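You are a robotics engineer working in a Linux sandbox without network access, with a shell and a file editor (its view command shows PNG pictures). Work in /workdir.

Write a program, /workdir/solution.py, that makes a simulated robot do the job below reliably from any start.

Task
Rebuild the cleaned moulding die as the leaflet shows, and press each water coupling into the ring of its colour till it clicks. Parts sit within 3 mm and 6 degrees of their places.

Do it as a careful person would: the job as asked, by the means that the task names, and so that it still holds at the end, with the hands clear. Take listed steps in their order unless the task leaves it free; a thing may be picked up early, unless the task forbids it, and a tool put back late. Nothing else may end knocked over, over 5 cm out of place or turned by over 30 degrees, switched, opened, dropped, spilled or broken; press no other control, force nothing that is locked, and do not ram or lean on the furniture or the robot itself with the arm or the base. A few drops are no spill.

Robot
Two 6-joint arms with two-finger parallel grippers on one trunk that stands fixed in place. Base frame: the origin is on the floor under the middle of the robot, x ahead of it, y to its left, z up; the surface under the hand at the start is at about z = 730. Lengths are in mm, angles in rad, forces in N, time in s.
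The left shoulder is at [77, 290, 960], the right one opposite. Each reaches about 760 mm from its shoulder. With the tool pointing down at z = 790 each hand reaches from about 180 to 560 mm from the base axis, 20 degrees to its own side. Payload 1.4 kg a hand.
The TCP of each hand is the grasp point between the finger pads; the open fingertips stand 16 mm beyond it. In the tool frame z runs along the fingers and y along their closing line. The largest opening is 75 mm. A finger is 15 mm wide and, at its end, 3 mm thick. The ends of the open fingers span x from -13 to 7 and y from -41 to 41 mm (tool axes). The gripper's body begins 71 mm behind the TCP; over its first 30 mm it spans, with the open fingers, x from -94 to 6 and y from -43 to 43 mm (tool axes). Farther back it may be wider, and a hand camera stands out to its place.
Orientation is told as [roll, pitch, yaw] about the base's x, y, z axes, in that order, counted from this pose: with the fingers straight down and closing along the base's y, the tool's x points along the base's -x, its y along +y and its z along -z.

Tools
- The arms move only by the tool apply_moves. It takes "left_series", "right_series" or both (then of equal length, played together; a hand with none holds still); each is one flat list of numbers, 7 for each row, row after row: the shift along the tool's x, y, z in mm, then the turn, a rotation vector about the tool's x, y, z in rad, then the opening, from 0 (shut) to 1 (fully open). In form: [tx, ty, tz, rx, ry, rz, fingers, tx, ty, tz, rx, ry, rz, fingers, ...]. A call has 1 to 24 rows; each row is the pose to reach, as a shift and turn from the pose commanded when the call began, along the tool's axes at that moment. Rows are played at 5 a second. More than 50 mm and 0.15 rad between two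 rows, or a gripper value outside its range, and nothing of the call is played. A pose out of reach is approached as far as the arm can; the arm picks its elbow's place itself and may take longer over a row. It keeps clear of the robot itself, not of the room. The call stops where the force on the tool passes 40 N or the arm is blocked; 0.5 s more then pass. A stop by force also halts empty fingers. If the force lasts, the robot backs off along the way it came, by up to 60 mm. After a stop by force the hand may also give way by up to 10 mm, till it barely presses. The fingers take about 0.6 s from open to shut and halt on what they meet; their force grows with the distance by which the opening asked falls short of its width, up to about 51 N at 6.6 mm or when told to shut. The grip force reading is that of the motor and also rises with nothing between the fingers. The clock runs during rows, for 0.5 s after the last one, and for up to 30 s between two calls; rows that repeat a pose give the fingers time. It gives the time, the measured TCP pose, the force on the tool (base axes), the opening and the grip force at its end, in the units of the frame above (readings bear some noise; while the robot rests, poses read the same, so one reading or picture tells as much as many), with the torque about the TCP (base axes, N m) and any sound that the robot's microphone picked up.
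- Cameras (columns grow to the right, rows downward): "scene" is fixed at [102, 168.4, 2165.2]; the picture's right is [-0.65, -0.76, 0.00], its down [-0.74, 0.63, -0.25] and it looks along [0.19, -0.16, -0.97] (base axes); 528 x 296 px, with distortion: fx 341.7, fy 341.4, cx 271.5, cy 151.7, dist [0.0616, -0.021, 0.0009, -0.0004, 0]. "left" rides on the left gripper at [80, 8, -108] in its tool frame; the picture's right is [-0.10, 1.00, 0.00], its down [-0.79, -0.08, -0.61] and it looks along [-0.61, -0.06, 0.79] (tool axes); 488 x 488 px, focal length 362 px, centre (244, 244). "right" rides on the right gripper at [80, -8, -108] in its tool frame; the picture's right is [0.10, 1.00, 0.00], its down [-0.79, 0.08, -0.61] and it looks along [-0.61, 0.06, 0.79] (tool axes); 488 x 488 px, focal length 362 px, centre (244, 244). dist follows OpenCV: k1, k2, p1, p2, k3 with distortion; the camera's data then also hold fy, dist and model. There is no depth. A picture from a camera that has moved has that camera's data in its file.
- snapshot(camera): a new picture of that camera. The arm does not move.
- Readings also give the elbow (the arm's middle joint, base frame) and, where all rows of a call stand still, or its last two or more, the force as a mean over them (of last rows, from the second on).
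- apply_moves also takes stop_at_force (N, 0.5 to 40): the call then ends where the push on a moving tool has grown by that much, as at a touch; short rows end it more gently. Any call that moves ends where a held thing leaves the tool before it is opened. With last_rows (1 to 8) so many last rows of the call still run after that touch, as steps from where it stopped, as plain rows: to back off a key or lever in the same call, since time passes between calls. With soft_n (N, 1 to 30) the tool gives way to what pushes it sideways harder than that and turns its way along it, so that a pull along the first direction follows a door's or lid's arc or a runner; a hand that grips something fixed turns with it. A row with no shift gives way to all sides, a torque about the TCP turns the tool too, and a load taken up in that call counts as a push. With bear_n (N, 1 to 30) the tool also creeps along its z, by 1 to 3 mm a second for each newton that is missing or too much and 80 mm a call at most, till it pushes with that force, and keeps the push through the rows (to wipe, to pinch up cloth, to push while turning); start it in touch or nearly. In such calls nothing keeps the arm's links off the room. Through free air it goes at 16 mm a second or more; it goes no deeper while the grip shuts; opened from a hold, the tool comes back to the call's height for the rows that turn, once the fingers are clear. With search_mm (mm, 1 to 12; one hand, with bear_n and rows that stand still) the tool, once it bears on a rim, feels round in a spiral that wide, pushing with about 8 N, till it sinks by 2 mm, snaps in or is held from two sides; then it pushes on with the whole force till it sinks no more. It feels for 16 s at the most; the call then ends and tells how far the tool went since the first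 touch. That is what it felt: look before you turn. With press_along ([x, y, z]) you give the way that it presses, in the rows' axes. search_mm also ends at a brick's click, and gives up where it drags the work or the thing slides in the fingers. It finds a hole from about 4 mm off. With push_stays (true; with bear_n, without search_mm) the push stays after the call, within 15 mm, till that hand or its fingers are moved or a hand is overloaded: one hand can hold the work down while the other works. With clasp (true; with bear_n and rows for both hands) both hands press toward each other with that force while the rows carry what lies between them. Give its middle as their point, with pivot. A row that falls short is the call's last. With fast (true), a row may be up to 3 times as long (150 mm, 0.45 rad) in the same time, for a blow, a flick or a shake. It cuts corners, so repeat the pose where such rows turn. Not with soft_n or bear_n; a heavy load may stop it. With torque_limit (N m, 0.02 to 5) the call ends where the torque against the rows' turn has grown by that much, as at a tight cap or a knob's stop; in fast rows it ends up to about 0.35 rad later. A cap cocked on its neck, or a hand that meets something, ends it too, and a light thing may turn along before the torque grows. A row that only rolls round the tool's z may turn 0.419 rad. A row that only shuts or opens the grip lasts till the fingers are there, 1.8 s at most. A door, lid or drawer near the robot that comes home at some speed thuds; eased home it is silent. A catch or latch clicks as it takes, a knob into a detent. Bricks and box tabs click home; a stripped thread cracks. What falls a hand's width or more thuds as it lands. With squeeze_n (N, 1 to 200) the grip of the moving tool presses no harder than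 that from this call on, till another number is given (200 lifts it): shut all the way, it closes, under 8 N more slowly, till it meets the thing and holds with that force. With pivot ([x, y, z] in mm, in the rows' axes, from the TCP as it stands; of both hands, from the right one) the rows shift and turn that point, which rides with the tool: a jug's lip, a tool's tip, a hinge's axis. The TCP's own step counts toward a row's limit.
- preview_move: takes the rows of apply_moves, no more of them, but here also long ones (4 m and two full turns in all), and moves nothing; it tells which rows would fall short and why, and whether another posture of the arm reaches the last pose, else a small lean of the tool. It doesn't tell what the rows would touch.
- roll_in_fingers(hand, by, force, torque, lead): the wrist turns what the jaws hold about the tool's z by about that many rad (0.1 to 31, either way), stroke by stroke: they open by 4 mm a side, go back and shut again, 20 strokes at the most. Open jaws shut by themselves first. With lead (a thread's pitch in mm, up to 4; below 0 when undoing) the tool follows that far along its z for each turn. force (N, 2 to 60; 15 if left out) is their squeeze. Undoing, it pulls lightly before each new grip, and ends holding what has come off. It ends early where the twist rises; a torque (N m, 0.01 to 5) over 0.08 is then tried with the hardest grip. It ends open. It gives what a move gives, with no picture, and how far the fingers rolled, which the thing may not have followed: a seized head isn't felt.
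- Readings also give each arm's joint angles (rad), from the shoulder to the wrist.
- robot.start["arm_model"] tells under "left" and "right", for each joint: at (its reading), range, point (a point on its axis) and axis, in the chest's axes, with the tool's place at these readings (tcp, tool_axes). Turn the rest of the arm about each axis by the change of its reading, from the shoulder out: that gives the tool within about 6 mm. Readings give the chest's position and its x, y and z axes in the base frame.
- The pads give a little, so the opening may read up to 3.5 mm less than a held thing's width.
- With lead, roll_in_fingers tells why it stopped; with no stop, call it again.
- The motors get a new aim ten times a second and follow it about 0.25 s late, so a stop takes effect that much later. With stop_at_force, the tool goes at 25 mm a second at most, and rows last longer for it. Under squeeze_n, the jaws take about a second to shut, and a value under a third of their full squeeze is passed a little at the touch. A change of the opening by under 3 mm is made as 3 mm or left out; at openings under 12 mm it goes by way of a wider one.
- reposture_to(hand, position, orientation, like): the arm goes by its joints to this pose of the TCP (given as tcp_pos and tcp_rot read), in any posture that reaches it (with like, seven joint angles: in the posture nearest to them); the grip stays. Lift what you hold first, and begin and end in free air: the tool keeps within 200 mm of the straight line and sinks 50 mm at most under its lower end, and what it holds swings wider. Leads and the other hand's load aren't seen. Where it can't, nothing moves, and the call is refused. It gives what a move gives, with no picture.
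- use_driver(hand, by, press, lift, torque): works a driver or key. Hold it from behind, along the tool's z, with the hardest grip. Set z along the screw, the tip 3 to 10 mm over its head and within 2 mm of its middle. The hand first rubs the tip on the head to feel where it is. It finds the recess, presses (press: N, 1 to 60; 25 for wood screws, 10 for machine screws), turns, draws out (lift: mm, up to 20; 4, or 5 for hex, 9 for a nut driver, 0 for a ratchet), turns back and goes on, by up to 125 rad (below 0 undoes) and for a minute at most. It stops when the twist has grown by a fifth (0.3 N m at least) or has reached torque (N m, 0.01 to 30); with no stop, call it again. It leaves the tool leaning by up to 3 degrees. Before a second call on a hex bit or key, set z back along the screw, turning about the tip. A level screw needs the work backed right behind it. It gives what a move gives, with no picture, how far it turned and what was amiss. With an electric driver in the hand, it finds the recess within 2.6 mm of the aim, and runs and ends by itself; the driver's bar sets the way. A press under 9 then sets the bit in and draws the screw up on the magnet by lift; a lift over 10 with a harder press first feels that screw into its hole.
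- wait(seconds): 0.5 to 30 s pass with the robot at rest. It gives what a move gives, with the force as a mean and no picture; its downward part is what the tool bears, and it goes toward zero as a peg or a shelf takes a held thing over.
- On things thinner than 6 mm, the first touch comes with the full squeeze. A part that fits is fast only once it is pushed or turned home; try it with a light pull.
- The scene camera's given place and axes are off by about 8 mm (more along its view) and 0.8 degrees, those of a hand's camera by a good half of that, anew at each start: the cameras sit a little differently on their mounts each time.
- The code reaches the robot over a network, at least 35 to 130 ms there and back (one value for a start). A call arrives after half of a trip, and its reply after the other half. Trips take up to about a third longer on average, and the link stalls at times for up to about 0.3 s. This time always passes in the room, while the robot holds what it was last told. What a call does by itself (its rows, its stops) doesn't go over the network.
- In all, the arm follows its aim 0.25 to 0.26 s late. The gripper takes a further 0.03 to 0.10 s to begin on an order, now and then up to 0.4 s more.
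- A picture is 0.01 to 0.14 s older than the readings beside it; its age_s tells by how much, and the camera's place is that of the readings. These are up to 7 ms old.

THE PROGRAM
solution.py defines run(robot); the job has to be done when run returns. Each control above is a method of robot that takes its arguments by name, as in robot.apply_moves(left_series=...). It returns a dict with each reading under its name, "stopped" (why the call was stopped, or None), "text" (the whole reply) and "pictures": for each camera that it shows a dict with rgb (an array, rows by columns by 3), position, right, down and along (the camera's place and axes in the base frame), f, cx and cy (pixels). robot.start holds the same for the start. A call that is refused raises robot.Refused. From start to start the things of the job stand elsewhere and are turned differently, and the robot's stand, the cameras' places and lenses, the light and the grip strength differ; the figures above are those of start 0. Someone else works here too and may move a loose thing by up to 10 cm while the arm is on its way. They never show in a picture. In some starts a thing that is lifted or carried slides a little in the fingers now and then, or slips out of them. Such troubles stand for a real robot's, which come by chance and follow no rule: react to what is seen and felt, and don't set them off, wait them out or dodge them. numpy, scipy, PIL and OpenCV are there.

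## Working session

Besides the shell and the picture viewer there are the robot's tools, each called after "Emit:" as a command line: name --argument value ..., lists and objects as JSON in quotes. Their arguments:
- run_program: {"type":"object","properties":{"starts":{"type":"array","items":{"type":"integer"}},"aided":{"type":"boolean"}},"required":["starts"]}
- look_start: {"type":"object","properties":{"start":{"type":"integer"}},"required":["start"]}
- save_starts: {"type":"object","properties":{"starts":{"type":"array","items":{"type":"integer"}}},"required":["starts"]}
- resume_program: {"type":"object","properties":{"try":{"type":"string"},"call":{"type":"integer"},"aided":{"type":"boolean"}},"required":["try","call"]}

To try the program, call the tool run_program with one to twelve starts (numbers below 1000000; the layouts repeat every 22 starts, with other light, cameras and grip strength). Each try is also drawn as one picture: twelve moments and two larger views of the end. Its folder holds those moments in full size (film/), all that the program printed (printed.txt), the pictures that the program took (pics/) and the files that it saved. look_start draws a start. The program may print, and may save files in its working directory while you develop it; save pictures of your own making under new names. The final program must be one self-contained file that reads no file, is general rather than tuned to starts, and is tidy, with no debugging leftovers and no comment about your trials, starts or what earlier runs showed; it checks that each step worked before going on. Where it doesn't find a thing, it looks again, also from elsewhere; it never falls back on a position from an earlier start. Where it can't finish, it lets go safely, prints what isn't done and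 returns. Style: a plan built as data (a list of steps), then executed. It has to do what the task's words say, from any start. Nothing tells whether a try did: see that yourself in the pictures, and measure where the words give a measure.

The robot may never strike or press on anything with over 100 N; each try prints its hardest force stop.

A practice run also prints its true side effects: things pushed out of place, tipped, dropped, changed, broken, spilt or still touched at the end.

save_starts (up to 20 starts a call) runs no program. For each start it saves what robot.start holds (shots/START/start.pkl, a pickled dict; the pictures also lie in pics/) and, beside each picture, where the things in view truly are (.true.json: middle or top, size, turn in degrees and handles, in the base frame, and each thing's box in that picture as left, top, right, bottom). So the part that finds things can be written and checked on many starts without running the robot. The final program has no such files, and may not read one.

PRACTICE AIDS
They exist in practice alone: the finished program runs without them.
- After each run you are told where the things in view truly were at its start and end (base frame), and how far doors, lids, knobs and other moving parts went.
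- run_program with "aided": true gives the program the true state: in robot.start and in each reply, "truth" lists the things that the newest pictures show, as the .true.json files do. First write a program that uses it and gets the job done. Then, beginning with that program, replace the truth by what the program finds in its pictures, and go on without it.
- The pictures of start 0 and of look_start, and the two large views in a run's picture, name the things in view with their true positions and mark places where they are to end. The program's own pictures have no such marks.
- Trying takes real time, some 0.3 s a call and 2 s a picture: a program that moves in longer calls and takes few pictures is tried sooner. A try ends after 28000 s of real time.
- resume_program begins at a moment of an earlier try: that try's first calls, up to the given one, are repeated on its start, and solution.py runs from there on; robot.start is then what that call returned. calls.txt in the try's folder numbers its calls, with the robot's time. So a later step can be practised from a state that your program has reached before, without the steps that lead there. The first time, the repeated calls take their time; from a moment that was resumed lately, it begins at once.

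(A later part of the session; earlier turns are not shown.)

```bash
cd /workdir; cat src/g_votes.py src/g_wsearch.py src/g_fit.py
```

```text
# ------------------------------------------------------- colours seen in space

UNSEEN, FLOOR, OTHER = 0, 1, 2
COLOURS = {"grey": 3, "black": 4, "brass": 5, "copper": 6, "red": 7, "blue": 8}
MAT_COLOUR = np.array([68, 90, 95.5])
TINTS = [(FLOOR, -0.25, 0.06), (FLOOR, 0.15, -0.27), (FLOOR, 0.19, -0.36), (FLOOR, -0.34, -0.2), (3, -0.04, -0.02),
         (5, 0.17, -0.7), (5, -0.05, -0.65), (6, 0.45, -0.42), (7, 0.9, -0.15), (8, -0.35, 0.45)]


def balance(views):
    """Sets the colour gain of the views' camera from the mat."""
    x, y = combinations(steps(-180, 120, 10), steps(-410, 410, 10))
    points = np.c_[x, y, 0 * x + MAT]
    seen = [sample(view.smooth(), view.project(points[view.sees(points, [DIE] + RACKS)])) for view in views]
    views[0].lens.gain = MAT_COLOUR / np.median(np.vstack(seen), 0)


def patch(view, points, margin):
    """The pixels that a convex set of points covers, with a margin of so many."""
    mask, local = np.zeros(view.lens.size, np.uint8), apply(inv(view.camera), points)
    local = local[local[:, 2] > 20]
    if len(local) > 2:
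        cv2.fillConvexPoly(mask, cv2.convexHull(np.rint(view.lens.project(local)).astype(np.int32)), 1)
    return (cv2.dilate if margin > 0 else cv2.erode)(mask, np.ones((2 * abs(margin) + 1,) * 2, np.uint8)) > 0


def labels(view, known):
    """Each pixel's colour. On a known thing its own colours count for nothing, unless they stand out from a grey top."""
    rgb = view.smooth() * view.lens.gain.astype(np.float32)
    tone = np.log(rgb + 8)
    red, blue = tone[..., 0] - tone[..., 1], tone[..., 2] - tone[..., 1]
    nearest = np.argmin([(red - a) ** 2 + (blue - b) ** 2 for _, a, b in TINTS], 0)
    label = np.array([tint[0] for tint in TINTS], np.uint8)[nearest]
    label[(rgb.max(-1) < 46) & (label <= COLOURS["grey"])] = COLOURS["black"]
    relief, tops = np.full(view.lens.size, 128, np.uint8), {}
    for thing in (thing for thing in known if thing is DIE or thing.name == "steel insert"):
        rim = thing.shape.edges[0]
        top = tops[thing] = patch(view, apply(thing.pose, rim[rim[:, 2] == thing.shape.half[2]]), -3) & (view.free > 0)
        for _, (mouth, _) in MOUTHS if thing is DIE else ():
            top &= ~patch(view, mouth, 3)
        if top.any():
            relief[top] = np.clip(128 + 50 * (tone[top, 1] - np.median(tone[top, 1])), 0, 255)
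    odd = cv2.absdiff(relief, cv2.medianBlur(relief, 71)) > 4
    for thing in known:
        own = [i for name, i in COLOURS.items() if {name, "any"} & set(thing.shape.core[1])]
        covered = patch(view, apply(thing.pose, thing.shape.edges[0]), 2) & ~(odd & tops.get(thing, False))
        label[covered & np.isin(label, own)] = OTHER
    return label * (view.free > 0)


class Votes:
    """For each cell of space and each colour: how well the views agree that the colour is there."""

    def __init__(self, views, low, high, pitch, known=()):
        self.low, self.pitch = np.array(low, float), pitch
        self.size = np.ceil((np.array(high) - low) / pitch).astype(int) + 1
        self.share = {name: np.zeros(self.size[[2, 0, 1]], np.float16) for name in [*COLOURS, "floor"]}
        bits = np.uint64(1) << np.arange(9, dtype=np.uint64) * np.uint64(7)
        bits[UNSEEN] = 0
        labelled = [labels(view, known) for view in views]
        x, y = np.ogrid[:self.size[0], :self.size[1]]
        for k in range(self.size[2]):
            packed = np.zeros(self.size[:2], np.uint64)
            for view, label in zip(views, labelled):
                f, (cx, cy) = view.lens.f, view.lens.centre
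                P = np.array([[f, 0, cx], [0, f, cy], [0, 0, 1]]) @ inv(view.camera)[:3]
                H = np.c_[P[:, 1] * pitch, P[:, 0] * pitch, P @ [*self.low[:2], self.low[2] + k * pitch, 1]]
                seen = cv2.warpPerspective(label, H, packed.shape[::-1], flags=cv2.WARP_INVERSE_MAP | cv2.INTER_NEAREST)
                depth = H[2, 0] * y + (H[2, 1] * x + H[2, 2])
                packed += bits[seen * ((depth > 40) & (depth < 520))]
            counts = [(packed >> np.uint64(7 * i)).astype(np.uint8) & 127 for i in range(9)]
            rest = 0.3 * sum(counts) + 1.2 * counts[FLOOR] + 1
            for name, i in COLOURS.items():
                self.share[name][k] = counts[i] / (0.7 * counts[i] + rest)
            self.share["floor"][k] = counts[FLOOR] / (sum(counts) + 0.5)

    def cells(self, points):
        index = np.clip(np.rint((points - self.low) / self.pitch).astype(int), 0, self.size - 1)
        return index[..., 2], index[..., 0], index[..., 1]

    def agreement(self, shape, poses):
        """How well a shape at each pose is filled with its colours and has none of them round it."""
        scores = []
        for colour in set(shape.core[1]):
            inner, outer = (self.share[colour][self.cells(apply(poses, points[np.array(names) == colour]))]
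                            for points, names in (shape.core, shape.halo))
            scores.append(inner.mean(-1, dtype=np.float32) - outer.mean(-1, dtype=np.float32))
        return (np.min(scores, 0) + np.mean(scores, 0)) / 2


def find_face(votes, width, height, xs, ys, headings):
    """The frame at the foot of a wide thing's near face, x pointing into it, and how clearly it stands out."""
    inner = [[5, y, 0] for y in steps(8 - width / 2, width / 2 - 8, 30)]
    outer = [[-5, y, 0] for _, y, _ in inner]
    for x, side in zip(*combinations(steps(5, 45, 4), [-1, 1])):
        inner.append([x, side * (width / 2 - 5), height])
        outer.append([x, side * (width / 2 + 5), height])
    x, y, heading = combinations(xs, ys, headings)
    faces = frame(about(EZ, heading), np.c_[x, y, 0 * x + TABLE])

    def floor(points):
        return np.concatenate([votes.share["floor"][votes.cells(apply(some, points))].mean(1)
                               for some in np.array_split(faces, len(faces) // 2000 + 1)])

    contrast = floor(outer) - floor(inner)
    return faces[contrast.argmax()], contrast.max()


def find_furniture(views):
    """The leaflet on its stand behind the mat and the case beside it, as far as they are there."""
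    votes = Votes(views, [-300, -720, TABLE + 1], [420, 720, TABLE + 31], 3.0)
    wanted = [("leaflet", Box((297, 420, 4), "any"), frame(turn(-LEAFLET_TILT * EY), [3, 0, 5]) @ frame(p=[148.5, 0, -2]),
               0, steps(120, 340, 4), steps(-400, 400, 5), steps(-0.4, 0.4, 0.025)),
              ("case", Box((226, 306, 30), "any"), frame(p=[113, 0, 15]),
               30, steps(-140, 70, 5), steps(-560, -425, 4), steps(-0.3, 0.3, 0.025) - np.pi / 2)]
    found = []
    for name, shape, offset, *ranges in wanted:
        face, contrast = find_face(votes, 2 * shape.half[1], *ranges)
        if contrast > 0.15:
            found.append(Thing(shape, face @ offset, name))
            fit_thing(found[-1], views, [DIE], (12, 9, 7, 5, 3, 2), [8, 8, 0.3, 0.001, 0.001, 0.02])
    return found


SURE = 0.66


def attitudes(shape):
    """Groups of ways in which a shape may rest on the bench, the likeliest first."""
    if isinstance(shape, Turned):
        headings = about(EZ, np.arange(20) * np.pi / 10)
        tilted = [np.concatenate([headings @ about(EY, tilt) for tilt in tilts])
                  for tilts in ([np.pi / 2], [0.3], [1.3, 1.9], [0.7, 1.0])]
        return [np.eye(3)[None], *tilted, DOWN[None]]
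    headings = about(EZ, np.arange(16) * np.pi / 16)
    tilted = [R @ headings for R in turn(np.array([EX, EY, -EX, -EY]) * 0.33)]
    return [headings, *tilted, headings @ turn(EX * np.pi / 2), headings @ turn(EY * np.pi / 2)]


def twins(part):
    """Other names and poses that fill much the same space, so that only edges tell them from this one."""
    if isinstance(part.shape, Turned):
        turns = [DOWN]
    elif part.shape.holes:
        turns = [turn(EZ * np.pi / 2), DOWN, DOWN @ turn(EZ * np.pi / 2)]
    else:
        turns = [*about(EY, np.arange(1, 4) * np.pi / 2)]
    kin = [name for name in SHAPES if name != part.name and "pillar" in name and "pillar" in part.name]
    return [(part.name, part.pose @ frame(R)) for R in turns] + [(name, part.pose) for name in kin]


def racked(shape):
    """Poses in those holes of the racks that take this shape."""
    if isinstance(shape, Box):
        return []
    stem = shape.z[shape.r.argmax()]
    return [frame(p=[*(rack.middle[:2] + (x, y)), max(MAT + rack.shape.height - stem, MAT + shape.height / 2)])
            for rack in RACKS for x, y, r in rack.shape.holes if r >= shape.r[1]]


def guesses(votes, shape, rotations, ground, count):
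    """Resting poses, well apart, at which a shape agrees best with the colours seen."""
    colour = max(set(shape.core[1]) - {"brass"} or {"brass"})
    thick = cv2.blur(votes.share[colour].max(0).astype(np.float32), (2 * int(shape.half.min() / 4) + 1,) * 2)
    spots = np.argwhere(thick > 0.25)
    spots = spots[np.argsort(-thick[tuple(spots.T)])[:5000]] * votes.pitch + votes.low[:2]
    spots = np.c_[spots, np.zeros(len(spots))]
    skin = shape.skin(max(4.0, shape.reach / 3))
    batches = []
    for R in rotations:
        points = skin @ R.T
        under = points[points[:, 2] < points[:, 2].min() + 25]
        resting = frame(R, spots - ground.headroom(spots[:, None] + under)[:, None] * EZ)
        scores = votes.agreement(shape, resting)
        best = np.argsort(-scores)[:300]
        batches.append((resting[best], scores[best]))
    poses, scores = joined(batches)
    chosen = []
    while len(chosen) < count and len(scores) and scores.max() > 0.06:
        chosen.append(poses[scores.argmax()])
        apart = norm(poses[:, :2, 3] - chosen[-1][:2, 3]) > 0.6 * shape.reach
        poses, scores = poses[apart], scores[apart]
    return chosen


def knob_evidence(part, views, others):
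    """From -1 to 1: how much more grooved a coupling looks at its upper end than at its lower one."""
    grooves = [[1.5], [1.5]]
    for view in views:
        eye, hiding = apply(inv(part.pose), view.eye), in_the_way(view, part, others)
        for end, found in zip((1, -1), grooves):
            z, angle = np.meshgrid(1 + end * steps(11.5, 16.5, 0.5), np.arctan2(eye[1], eye[0]) + steps(-0.9, 0.9, 0.2))
            points = apply(part.pose, np.stack([4.4 * np.cos(angle), 4.4 * np.sin(angle), z], -1).reshape(-1, 3))
            if -0.75 < end * unit(eye)[2] < 0.87 and view.sees(points, hiding).mean() > 0.9:
                tone = view.tones(view.project(points)).reshape(z.shape + (3,)).mean((0, 2))
                found.append(np.abs(tone[:-4] - 2 * tone[2:-2] + tone[4:]).max())
    return float(np.clip(np.log(np.mean(grooves[0]) / np.mean(grooves[1])), -1, 1))


def hole_evidence(part, views, others):
    """From -1 to 1: how much better an insert's top shows holes where it should than a quarter turn from there."""
    points, tangents = joined([circle(x, y, part.shape.half[2], r, 12) for x, y, r in part.shape.holes])
    rims = [[1.5], [1.5]]
    for view in views:
        hiding = in_the_way(view, part, others)
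        for pose, found in zip(part.pose @ frame(about(EZ, [0, np.pi / 2])), rims):
            seen = view.sees(apply(pose, points), hiding)
            if unit(view.eye - part.middle) @ pose[:3, 2] > 0.35 and seen.mean() > 0.4:
                pixels, normals = view.normals(apply(pose, points[seen]), tangents[seen] @ pose[:3, :3].T)
                found.append(np.minimum(view.edges(pixels, normals, 2)[1], 12).mean())
    return float(np.clip(np.log(np.mean(rims[0]) / np.mean(rims[1])), -1, 1))


def details(part, views, others):
    """What the small marks that tell which way round a part is add to the merit of its pose."""
    if "coupling" in part.name:
        return 0.06 * (knob_evidence(part, views, others) - 0.6) - 0.1 * (part.pose[2, 2] < -0.8)
    return 0.1 * (hole_evidence(part, views, others) - 1) if "insert" in part.name else 0.0


def overlaps(thing, others):
    def inside(a, b):
        return (b.distance(apply(a.pose, a.shape.core[0])) < -0.5).mean() > 0.1

    return any(inside(thing, other) or inside(other, thing) for other in others
               if norm(other.middle - thing.middle) < other.shape.reach + thing.shape.reach)


class Search:
    """A search for parts in a region: colours suggest where they are, and edges decide."""

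    def __init__(self, views, known, ground, low, high):
        self.views, self.known, self.solid = views, known, [thing for thing in known if thing not in [DIE] + RACKS]
        self.votes = Votes(views, [*low, TABLE + 1], [*high, 56], 2.0, known + BACKDROPS)
        self.ground, self.narrowed = ground, Heights(cv2.erode(ground.cells, np.ones((5, 5), np.uint8)))
        self.rivals, self.sure, self.hints = [], [], []

    def judge(self, name, pose, views):
        """The part fitted from this pose, with its merit."""
        part, others = Thing(SHAPES[name], pose, name), self.known + self.sure
        tilt = 0.003 if abs(pose[2, 2]) > 0.9999 else 0.1
        count, share, _ = fit_thing(part, views, others, (6, 4, 3, 2), [4, 4, 3, tilt, tilt, 0.2])
        skin = apply(part.pose, part.shape.skin(3.0))
        above, sunk = max(self.ground.headroom(skin), 0), max(-self.narrowed.headroom(skin), 0)
        seats = racked(part.shape) + [hint.pose for hint in self.hints]
        afloat = min([above + sunk] + [norm(seat[:3, 3] - part.middle) for seat in seats])
        if above + sunk < 2:
            part.pose = shifted(part.pose, (sunk - above) * EZ)
        part.merit = (share * count / (count + 25) + 0.5 * min(self.votes.agreement(part.shape, part.pose), 0.45)
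                      + 0.03 * (part.pose[2, 2] - np.clip(afloat - 1.5, 0, 5)) + details(part, views, others) - 0.02)
        return part

    def weigh(self, name, pose):
        """The likeliest readings of what lies near this pose."""
        part, others, boxy = Thing(SHAPES[name], pose), self.known + self.sure, isinstance(SHAPES[name], Box)
        views = best_views(self.views, part, others, 7)
        best = self.judge(name, pose, views)
        if best.merit < SURE:
            axis = pose[:3, np.abs(pose[2, :3]).argmax()] if boxy else EZ
            angles = steps(-1.5, 1.5, 0.14) if boxy else np.unique(steps(-0.3, 0.3, 0.15) * (abs(pose[2, 2]) < 1))
            span = steps(-0.42 * part.shape.reach, 0.42 * part.shape.reach, 2.1)
            pose = scan(part, views[:5], others, about(axis, angles), np.column_stack(combinations(span, span, [0])))
            best = max(best, self.judge(name, pose, views), key=lambda part: part.merit)
        readings = [best] + [self.judge(*twin, views) for twin in twins(best) if best.merit > 0.3]
        better = max(readings, key=lambda part: part.merit)
        return readings + [self.judge(*twin, views) for twin in twins(better) if better.merit > best.merit + 0.03]

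    def choose(self, wanted):
        """The best readings that go together; less proof is asked of a part where it is expected."""
        chosen = []
        for part in sorted(self.rivals, key=lambda part: -part.merit):
            expected = any(hint.name == part.name and norm(hint.middle - part.middle) < 5
                           and hint.pose[:3, 2] @ part.pose[:3, 2] > 0.97 for hint in self.hints)
            if (part.merit > (0.37 if expected else 0.5) and sum(c.name == part.name for c in chosen) < wanted.count(part.name)
                    and not overlaps(part, chosen if expected else chosen + self.solid)):
                chosen.append(part)
        return chosen

    def find(self, wanted, hints=()):
        """Readings for the names in a list, as far as they are found; hints are parts where they may well be."""
        def complete(name):
            return sum(part.name == name for part in self.sure) == wanted.count(name)

        def consider(name, pose):
            tried = self.weigh(name, pose)
            self.rivals += tried
            self.sure = [part for part in self.choose(wanted) if part.merit > SURE]
            return max(part.merit for part in tried) > SURE

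        self.hints = hints
        for hint in hints:
            consider(hint.name, hint.pose)
        for rank in range(7):
            for name, shape in SHAPES.items():
                if complete(name) or rank >= len(attitudes(shape)):
                    continue
                poses = [pose for pose in racked(shape) if rank == 0 and self.votes.agreement(shape, pose) > 0.1]
                patience = len(poses) + (11 if rank == 0 else 4)
                for pose in poses + guesses(self.votes, shape, attitudes(shape)[rank], self.narrowed, 20):
                    if patience > 0 and not complete(name) and not overlaps(Thing(shape, pose), self.sure):
                        patience -= not consider(name, pose)
        return self.choose(wanted)


# ------------------------------------------------------------- finding parts

def best_views(views, thing, blockers, count):
    """The views that show most of a thing, and most sharply."""
    points = apply(thing.pose, thing.shape.core[0][::5])
    worth = np.array([view.sees(points).mean() / norm(view.eye - thing.middle) for view in views])
    order = [i for i in np.argsort(-worth)[:2 * count] if worth[i] > 0]
    for i in order:
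        worth[i] = views[i].sees(points, in_the_way(views[i], thing, blockers)).mean() / norm(views[i].eye - thing.middle)
    return [views[i] for i in sorted(order, key=lambda i: -worth[i])[:count] if worth[i] > 0]


def in_the_way(view, thing, blockers):
    """The blockers that come near the line of sight to a thing."""
    line_of_sight = thing.middle + steps(0, 1, 0.03)[:, None] ** 2 * (view.eye - thing.middle)
    return [b for b in blockers if b is not thing and b.distance(line_of_sight).min() < thing.shape.reach + 8]


def fit_thing(thing, views, blockers, reaches, spread):
    """Moves a thing till its outline lies on edges in the views: (points matched, share, covariance)."""
    first, stiffness = thing.pose, np.diag(np.asarray(spread, float) ** -2)
    hiding = [in_the_way(view, thing, blockers) for view in views]
    for reach in reaches:
        rows = []
        for view, others in zip(views, hiding):
            points, tangents = thing.outline(view.eye)
            seen = view.sees(points, others)
            if seen.sum() > 5:
                pixels, normals = view.normals(points[seen], tangents[seen])
                tolerance = np.full(len(pixels), max(0.7, 0.45 * view.lens.f / norm(view.eye - thing.middle)))
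                rows.append((view.slopes(points[seen], normals, thing.middle), *view.edges(pixels, normals, reach, 1.5), tolerance))
        if not rows:
            return 0, 0.0, None
        J, offsets, strength, tolerance = joined(rows)
        found = strength > 0
        x, information = robust_step(J[found], offsets[found], reach / 2.5, stiffness, difference(thing.pose, first), 1.0)
        thing.pose = nudged(thing.pose, x)
    matched = found & (np.abs(offsets - J @ x) < tolerance)
    return int(matched.sum()), float(matched.mean()), np.linalg.inv(information)


def scan(thing, views, blockers, turns, shifts):
    """Of a thing's pose turned and shifted in these ways, the one whose outline lies best on edges."""
    scores = np.zeros((len(turns), len(shifts)))
    poses = frame(turns @ thing.pose[:3, :3], thing.middle)
    for view in views:
        others, weight = in_the_way(view, thing, blockers), 200 / norm(view.eye - thing.middle)
        moves = view.project(thing.middle + shifts) - view.project(thing.middle)
        for pose, score in zip(poses, scores):
            points, tangents = (column[::2] for column in Thing(thing.shape, pose).outline(view.eye))
            seen = view.sees(points, others)
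            if seen.sum() > 5:
                pixels, normals = view.normals(points[seen], tangents[seen])
                sides = [view.tones(moves[:, None] + pixels + k * normals) for k in (-1.7, 1.7)]
                score += weight * (np.sqrt(np.minimum(norm(sides[0] - sides[1]), 20)) - 1.5).sum(1)
    i, j = np.unravel_index(scores.argmax(), scores.shape)
    return shifted(poses[i], shifts[j])
```

```bash
cd /workdir; cat src/k_bench.py src/d_parts.py src/d_bench.py; cat dv.py drops.py
```

```text
# ------------------------------------------------------ keeping track of things

class Bench:
    """What is known of the things on the bench."""

    def __init__(self, names):
        self.names, self.furniture, self.loose, self.fitted = names, [], [], []
        self.ground = bare_bench()

    def parts(self, without=None):
        return [part for part in self.loose + self.fitted if part is not without]

    def things(self, without=None):
        return [DIE] + RACKS + self.furniture + self.parts(without)

    def heights(self, without=None):
        return self.ground.plus(self.parts(without))

    def room(self, *without):
        return Room(self.ground.plus(self.fitted), [part for part in self.loose if part not in without])

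    def missing(self):
        """The names of the parts whose places are not known."""
        return list((Counter(self.names) - Counter(part.name for part in self.loose + self.fitted)).elements())

    def search(self, views, low, high, hints=()):
        """Checks the loose parts in a region against new views, and seeks those that are missing."""
        hints = list(hints)
        for part in [part for part in self.loose if (low < part.middle[:2]).all() and (part.middle[:2] < high).all()]:
            others, trial = self.things(part), Thing(part.shape, part.pose)
            count, share, _ = fit_thing(trial, best_views(views, part, others, 5), others, (3, 2), [1, 1, 1, 0.02, 0.02, 0.04])
            if 0 < share < 0.45 and count / share > 80:
                self.loose.remove(part)
                hints.append(part)
        if self.missing():
            self.loose += Search(views, self.things(), self.heights(), low, high).find(self.missing(), hints)

    def align(self, view, roughly, blockers):
        """Sets a view's camera right by the landmarks in it: (points matched, covariance)."""
        guess = view.camera
        reaches, spread = ((8, 6, 4, 3, 2, 2), (3.0, 0.01)) if roughly else ((3, 2, 2), (0.7, 0.002))
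        count, share, covariance = align_camera(view, landmarks([part.middle for part in self.fitted]), reaches, spread, blockers)
        if count > 60 and share > 0.55:
            return count, covariance
        view.camera = guess
        return 0, None

    def look(self, arm, load=None):
        """Takes a picture, and corrects the arm's calibration by it."""
        arm.cal.local = np.eye(4)
        view, blockers = arm.look(), self.things(load and load.part)
        if load:
            self.align(view, True, blockers + [Thing(load.part.shape, arm.tool @ load.held)])
        else:
            count, covariance = self.align(view, True, blockers)
            if count:
                arm.cal.learn(*view.readings, view.camera, covariance)
            if count < 150:
                view.camera = arm.tool @ arm.cal.mount()
                self.align(view, False, blockers)
        arm.cal.local = view.camera @ inv(arm.tool @ arm.cal.mount())
        return view

    def confirm(self, part, view, place=None):
        """Whether a view shows a loose part about where it should be; if so, its pose is set right."""
        if place and place.tight:
            turns, shifts, spread = np.eye(3)[None], steps(-1, place.depth, 0.7)[:, None] * EZ, [0.4, 0.4, 2, 0.01, 0.01, 0.02]
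        else:
            upright = isinstance(part.shape, Turned) and part.pose[2, 2] > 0.995
            x, y = combinations(steps(-7, 7, 1), steps(-7, 7, 1))
            turns, shifts = about(EZ, [0] if upright else steps(-0.3, 0.3, 0.075)), np.c_[x, y, 0 * x]
            spread = [4, 4, 0.4, part.wobble, part.wobble, 0.1]
        near, far = two_fits(part, view, self.things(part), [(turns, shifts)], spread)
        seen, share = far if far[1] > max(near[1], 0.55) else near
        if share < (0.55 if isinstance(part.shape, Box) else 0.42) or place and place.tight and not place.holds(seen):
            return False
        part.pose = seen
        return True

    def confirm_turn(self, part, view):
        """Whether a close view agrees with which way round a part is taken to be; a plain mistake is put right."""
        def merit(trial):
            count, share, _ = fit_thing(trial, [view], others, (5, 4, 3, 2, 2), [4, 4, 0.4, part.wobble, part.wobble, 0.1])
            return share * min(1, count / 30) + details(trial, [view], others)

        others = self.things(part)
        trials = [Thing(SHAPES[name], pose, name) for name, pose in [(part.name, part.pose)] + twins(part) if name == part.name]
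        leads = np.array([merit(trial) for trial in trials])
        leads -= leads[0]
        if leads.max() > 0.12:
            part.pose = trials[leads.argmax()].pose
        return part.examined or not 0 < leads.max() < 0.12

    def accept(self, name, seat):
        """Whether a part of this name sits at a seat; it then counts as fitted."""
        for part in self.loose:
            if part.name == name and seat.holds(part.pose):
                self.loose.remove(part)
                self.fitted.append(part)
                part.pose = shifted(part.pose, (seat.pose[2, 3] - part.middle[2]) * EZ)
                return True
        return False


def two_fits(thing, view, others, scans, spread):
    """A fit from the thing's pose, and the best fit from scans over turns and shifts: each (pose, share of edges seen)."""
    fits = []
    for pose in [thing.pose] + [scan(thing, [view], others, turns, shifts) for turns, shifts in scans]:
        trial = Thing(thing.shape, pose)
        count, share, _ = fit_thing(trial, [view], others, (5, 4, 3, 2, 2), spread)
        fits.append((trial.pose, share * min(1, count / 30)))
    return fits[0], max(fits[1:], key=lambda fit: fit[1])


class Load:
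    """A part in an arm's hand: its frame in tool axes, and the width at which it is held."""

    def __init__(self, arm, part, held, width):
        self.arm, self.part, self.held, self.width = arm, part, held, width

    @property
    def points(self):
        """Points on the part and on the hand that holds it."""
        return np.vstack([apply(self.held, self.part.shape.skin(6.0)), hand_points(self.width, self.arm.cal.mount())])

    @property
    def tip(self):
        return apply(self.held, -self.part.shape.half[2] * EZ)

    def measure(self, view):
        """Corrects how the part sits between the fingers, as far as a view shows it clearly."""
        lens, mount, slips = self.arm.lens, self.arm.cal.mount(), steps(-7, 7, 0.7)[:, None]
        close = View(view.rgb, lens, mount, lens.free(mount, self.arm.gap, True))
        across, axis = unit(cross(EY, self.held[:3, 3] - close.eye)), self.held[:3, 2]
        scans = [(about(EY, steps(-0.3, 0.3, 0.05)), slips * across)]
        scans += [(np.eye(3)[None], slips * direction) for direction in (across, axis, cross(EY, axis))]
        near, far = two_fits(Thing(self.part.shape, self.held), close, [], scans, [0.6, 0.4, 0.6, 0.005, 0.012, 0.005])
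        if far[1] > max(near[1] + 0.15, min(near[1] + 0.25, 0.62)):
            self.held = far[0]
        elif near[1] > 0.58:
            self.held = near[0]


def pin(length, colour):
    return Turned([(0, 2.3, colour), (1.8, 3.6, colour), (15, 3.6, colour), (15, 6, colour), (length - 4, 6, colour),
                   (length, 4.5, colour)])


def pillar(r):
    return Turned([(0, r - 1.5, "grey"), (1.6, r - 0.15, "grey"), (20, r - 0.15, "grey"), (20, r + 3.4, "grey"),
                   (24, r + 3.4, "grey"), (24, r + 1, "grey"), (66, r + 1, "grey"), (72, r - 1.8, "grey")])


def coupling(colour):
    return Turned([(0, 3, "brass"), (1.5, 4.2, "brass"), (12, 4.2, colour), (12, 8.4, colour), (28, 8.4, "brass"),
                   (28, 4.5, "brass"), (34, 4.5, "brass"), (34, 5.5, "brass"), (37, 5.5, "brass"), (38, 4.5, "brass")], 2.5)


def insert(colour):
    return Box((44, 44, 30), colour, [(-12, 0, 4.1), (12, 0, 4.1)], 1.8)


SPRUE = Turned([(0, 4.5, "brass"), (1.3, 5.6, "brass"), (18, 5.6, "brass"), (18, 14, "brass"), (30, 14, "brass"),
                (31, 13.3, "brass")], 2.6)

# In the order in which they are easiest to tell from everything else.
SHAPES = {"copper insert": insert("copper"), "brass insert": insert("brass"), "steel insert": insert("grey"),
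          "lock block": Box((31.5, 17.5, 29.8), "black", (), 1.9), "sprue bush": SPRUE,
          "blue water coupling": coupling("blue"), "red water coupling": coupling("red"),
          "guide pillar": pillar(7), "thick guide pillar": pillar(9),
          "tall core pin": pin(47, "black"), "short core pin": pin(33, "grey")}


def weight(shape):
    """Roughly, in newtons."""
    if isinstance(shape, Box):
        return 8e-5 * np.prod(2 * shape.half)
    return 8e-5 * np.pi * np.diff(shape.z) @ (shape.r[1:] * shape.r[:-1])


# ------------------------------------------------------- the die and its bench
# The world frame is the die's: origin in the middle of its top, x towards the rings, z up.

BENCH_HEIGHT = 730.0
MAT, TABLE, TABLE_FRONT = -35.0, -43.0, -230
RINGS = [("blue", 58, 60), ("red", 58, 20), ("red", 58, -20), ("blue", 58, -60)]
PILLAR_HOLES = [(x, y, 9.3 if x < 0 < y else 7.2) for x in (56, -56) for y in (108, -108)]
ROUND_HOLES = PILLAR_HOLES + [(-54, 0, 6.3)]
POCKETS = [(0, y, 45, 45) for y in (-60, 0, 60)] + [(0, y, 33, 19) for y in (-108, 108)]
MOUTHS = [((x, y), rectangle(x, y, 0, length, width, 4.5)) for x, y, length, width in POCKETS]
MOUTHS += [((x, y), circle(x, y, 0, r)) for x, y, r in ROUND_HOLES]
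LABEL = (-61, -54)
LEAFLET_TILT = np.radians(60.3)


def standing(shape, x, y, z, name=""):
    return Thing(shape, frame(p=[x, y, z + shape.height / 2]), name)


DIE = standing(Box((160, 260, 35), "grey"), 0, 0, MAT)
BOARD = standing(Box((319, 840, 8), "mat"), -30, 0, TABLE)
# What looks grey without being in the way: the sticker on the mat, and the floor before the table.
BACKDROPS = [standing(Box((16, 114, 0.2), "grey"), -178, 0, MAT),
             standing(Box((400, 1600, 0.2), "grey"), TABLE_FRONT - 197, 0, TABLE)]
RACKS = [standing(Box((86, 146, 16), "grey", [(x, y, 3.7) for x in (-30, 30) for y in (-60, 0, 60)]), 20, 290, MAT),
         standing(Box((27, 177, 13), "grey", [(0, y, 4.4) for y in (-75, -25, 25, 75)]), -20, -285, MAT),
         standing(Box((30, 30, 19), "grey", [(0, 0, 5.9)]), -105, -215, MAT)]
RACKS += [standing(Box((2 * r + 18, 2 * r + 18, 21), "grey", [(0, 0, r - 0.1)]), 60, y, MAT)
          for y, r in ((-210, 7), (-260, 7), (-310, 9), (-360, 7))]


def bare_bench():
    """The heights of the table, the mat, the racks and the die with its pockets."""
    heights, (xs, ys) = Heights.table().plus([BOARD, DIE] + RACKS), Heights.grid()
    for x, y, length, width in POCKETS:
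        heights.cells[(np.abs(xs - x) < length / 2) & (np.abs(ys - y) < width / 2)] = -15
    for x, y, r in ROUND_HOLES:
        heights.cells[np.hypot(xs - x, ys - y) < r] = -20
    return heights


def over_die(point):
    return DIE.distance(point * [1, 1, 0]) < 1


def die_outline(filled=()):
    """The edges on the die's top, but for those of the places that are filled."""
    free = [edge for at, edge in MOUTHS if all(norm(np.subtract(at, f[:2])) > 8 for f in filled)]
    rings = [circle(x + 0.2, y, 0, 11.25, 20) for _, x, y in RINGS]
    return joined([rectangle(0, 0, 0, 160, 260), rectangle(*LABEL, 0, 18, 48)] + rings + free)


def top_edges(thing):
    x, y, z = thing.middle + thing.shape.half[2] * EZ
    rim = rectangle(x, y, z, *2 * thing.shape.half[:2], 6 + thing.shape.reach / 60)
    return joined([rim] + [circle(x + dx, y + dy, z, r, 12) for dx, dy, r in thing.shape.holes])


def landmarks(filled=()):
    return joined([die_outline(filled)] + [top_edges(thing) for thing in RACKS + [BOARD]])
import glob as _g
for _f in sorted(_g.glob('/workdir/src/[a-w]_*.py')): exec(compile(open(_f).read(),_f,'exec'))
import pickle,tl,time,sys
from tl import save
np.set_printoptions(precision=3,suppress=True,linewidth=170)
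def proj(T,P,f=361.6): d=apply(inv(T),P);return 244+f*d[...,:2]/d[...,2:]
def tile(ims,n):
    ims=list(ims);ims+=[ims[0]*0]*(-len(ims)%n);return np.vstack([np.hstack(ims[i:i+n]) for i in range(0,len(ims),n)])
def survey_of(s):
    S=pickle.load(open(sorted(_g.glob(f'/workdir/runs/*_start{s}/survey.pkl'))[-1],'rb'));V=[];LL={k:Lens(S['start']['pictures'][k]) for k in ('left','right')}
    for v in S['views']:
        lens=LL[v['side']];w=View(v['rgb'],lens,v['camera'],lens.free(v['mount'],v['gap']));w.side=v['side'];w.tag=v['tag'];V.append(w)
    S['cals']={}
    for side,(b,x,n) in S['cal'].items():
        c=Calibration(Chain(S['start'],side),n,b);c.x=x;S['cals'][side]=c
    d=np.mean([inv(c.foot(c.x))[:2,3] for c in S['cals'].values()],0);die=np.round((d-[28,20])/50)*50+[28,20];S['die']=die;S['d']=d
    for t in S['truth']: t['p']=np.array(t['centre'],float)-[die[0],die[1],773]
    return S,V
def mosaic(V,z,x0,x1,y0,y1,k):
    xs=np.arange(x1,x0,-1/k);O=[];N=[]
    for i in range(0,len(xs),60):
        X,Y=np.meshgrid(xs[i:i+60],np.arange(y1,y0,-1/k),indexing='ij');P=np.stack([X,Y,0*X+z],-1).astype(np.float32);A=[];n=0
        for v in V:
            px=v.project(P).astype(np.float32);im=cv2.remap(v.rgb,px,None,cv2.INTER_LINEAR);ok=(cv2.remap(v.free,px,None,cv2.INTER_LINEAR)>254)&(unit(v.eye-P)[...,2]>.55);im[~ok]=255;A.append(im);n=n+ok
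        A=np.sort(np.array(A),0);O.append(np.take_along_axis(A,(np.maximum(n-1,0)//2)[None,...,None],0)[0]*(n>0)[...,None].astype(np.uint8));N.append(n)
    return np.vstack(O),np.vstack(N)
def crop(v,c,size=50,k=5,up=None):
    "view re-aimed at c; size mm across"
    z=unit(c-v.eye);u=EZ if up is None else up;x=unit(cross(z,u));y=cross(z,x);t=(np.arange(size*k)-size*k/2)/k
    P=c+t[None,:,None]*x+t[:,None,None]*y
    im=cv2.remap(v.rgb,v.project(P).astype(np.float32),None,cv2.INTER_CUBIC)
    def to(Q):
        d=Q-v.eye;d=d*(norm(c-v.eye)/(d@z))[:,None];return np.c_[d@x,d@y]*k+size*k/2
    return im,to
def dots(im,px,col=(0,255,0)):
    for p in np.rint(px).astype(int):
        if 0<=p[0]<im.shape[1]-1 and 0<=p[1]<im.shape[0]-1: im[p[1]:p[1]+2,p[0]:p[0]+2]=col
    return im
def bright(im,g=.7): return (255*(im/255.)**g).astype(np.uint8)
def survey(s):
    S,V=survey_of(s);C,X=pickle.load(open(f'/workdir/cache/cam{s}.pkl','rb'))
    for v,c in zip(V,C): v.camera=c
    for k in X: balance([v for v in V if v.side==k])
    for k in X: S['cals'][k].x=X[k]
    S['truth']=[t for t in S['truth'] if any(k in t['name'] for k in ('insert','pin','pillar','lock b','sprue','coupling'))]
    return S,V
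def true_pose(t,flip=0):
    return t['p']
def truth(s): return [Thing(SHAPES[n],p,n) for n,p in pickle.load(open(f'/workdir/cache/true{s}.pkl','rb'))]
def furniture(s): return [Thing(Box(z,'any'),p,n) for n,z,p in pickle.load(open('/workdir/cache/furn.pkl','rb'))[s]]

def found(s): return [Thing(SHAPES[n],p,n) for n,p in pickle.load(open(f'/workdir/cache/found{s}.pkl','rb'))]
COL={"copper insert":(230,120,60),"brass insert":(220,200,60),"steel insert":(190,190,200),"lock block":(90,60,90),"sprue bush":(255,230,120),"blue water coupling":(60,110,255),"red water coupling":(255,50,50),"guide pillar":(160,255,160),"thick guide pillar":(40,200,40),"tall core pin":(255,0,255),"short core pin":(255,255,255)}
def plan_view(things,furn,k=.7):
    H=Heights.table().plus([BOARD,DIE]+RACKS+furn);im=np.repeat(np.clip((H.cells-TABLE)*2+30,0,130)[...,None],3,2).astype(np.uint8)
    for t in things:
        m=Heights.table().plus([t]).cells>TABLE+.5;im[m]=COL[t.name]
    im=im[90:620,170:1260][::-1,::-1];return cv2.resize(im,None,fx=k,fy=k,interpolation=cv2.INTER_AREA)
def mkarms(s):
    S,V=survey(s);R=type('R',(),{'start':S['start']})();arms=[]
    for side in ('left','right'):
        a=Arm(R,side,S['cals'][side].base);a.cal=S['cals'][side];arms.append(a)
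    return arms
SEATS=[("copper insert",0,60,0,15),("steel insert",0,0,0,15),("brass insert",0,-60,0,15)]+[("short core pin",-12,y,16.5,15) for y in (60,0,-60)]+[("tall core pin",12,y,23.5,15) for y in (60,0,-60)]+[("lock block",0,y,0,15) for y in (108,-108)]+[("sprue bush",-54,0,-2.5,18)]+[(c+" water coupling",x,y,7,12) for c,x,y in RINGS]+[(("thick " if r>8 else "")+"guide pillar",x,y,16,20) for x,y,r in PILLAR_HOLES]
def desc(m):
    z=m.tool[:3,2];return f"{m.arm.side[0]} r{m.risk:.2f} lean{np.arcsin(-m.tool[2,0]):+.2f} roll{m.tool[2,1]:+.2f} w{m.width:.0f}+{m.play:.0f} ->{m.place.pose[:3,3].round(0).astype(int).tolist()}{'^' if m.place.pose[2,2]>.9 else '_'}"

def restore(path):
    c=pickle.load(open(path,'rb'));robot=type('R',(),{'start':c['start']})();job=Job(robot);b=job.bench
    b.furniture=[Thing(Box(z,'any'),p,n) for n,p,z in c['furn']];b.ground=b.ground.plus(b.furniture)
    b.loose,b.fitted=([Thing(SHAPES[n],p,n) for n,p,z in c[k]] for k in('loose','fitted'));job.explored=True;job.active=None
    for a,d in zip(job.arms,c['arms']):
        d=dict(d);vars(a.cal).update(d.pop('cal'));a.lens.gain=d.pop('gain');vars(a).update(d)
    return job
import sys,re,glob
for f in sorted(glob.glob(f'runs/{sys.argv[1]}*/log.txt')):
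    out=[];cur=None
    for l in open(f):
        m=re.match(r'\[(\d+) \d+s\] *(.*)',l)
        if not m: continue
        c,t=m[1],m[2]
        if t.startswith('STEP'): cur=dict(n=t.split()[1],c=c,d=0,real=0,s=0,k=0,nm=0,tr=0)
        elif cur is None: continue
        elif t.startswith('INJECT'): cur['d']+=1
        elif t.startswith('TEXT') and 'left the tool' in t or 'hand is empty' in t: cur['real']+=1
        elif t.startswith('SEARCHED'): cur['s']+=1
        elif t.startswith('took True'): cur['k']+=1
        elif t.startswith('NO MOVE'): cur['nm']+=1
        elif t.startswith('PRINT') and 'left the tool' not in t: cur['tr']+=1
        elif t.startswith('RESULT'):
            if cur['d'] or cur['s'] or 'False' in t: out.append(f"{cur['n']}@{cur['c']}:d{cur['d']}"+(f"+{cur['real']}" if cur['real'] else '')+f"s{cur['s']}k{cur['k']}"+(f"t{cur['tr']}" if cur['tr'] else '')+(f"n{cur['nm']}" if cur['nm'] else '')+('' if 'True' in t else 'FAIL'))
    print(f.split('/')[1][4:],*out)
```

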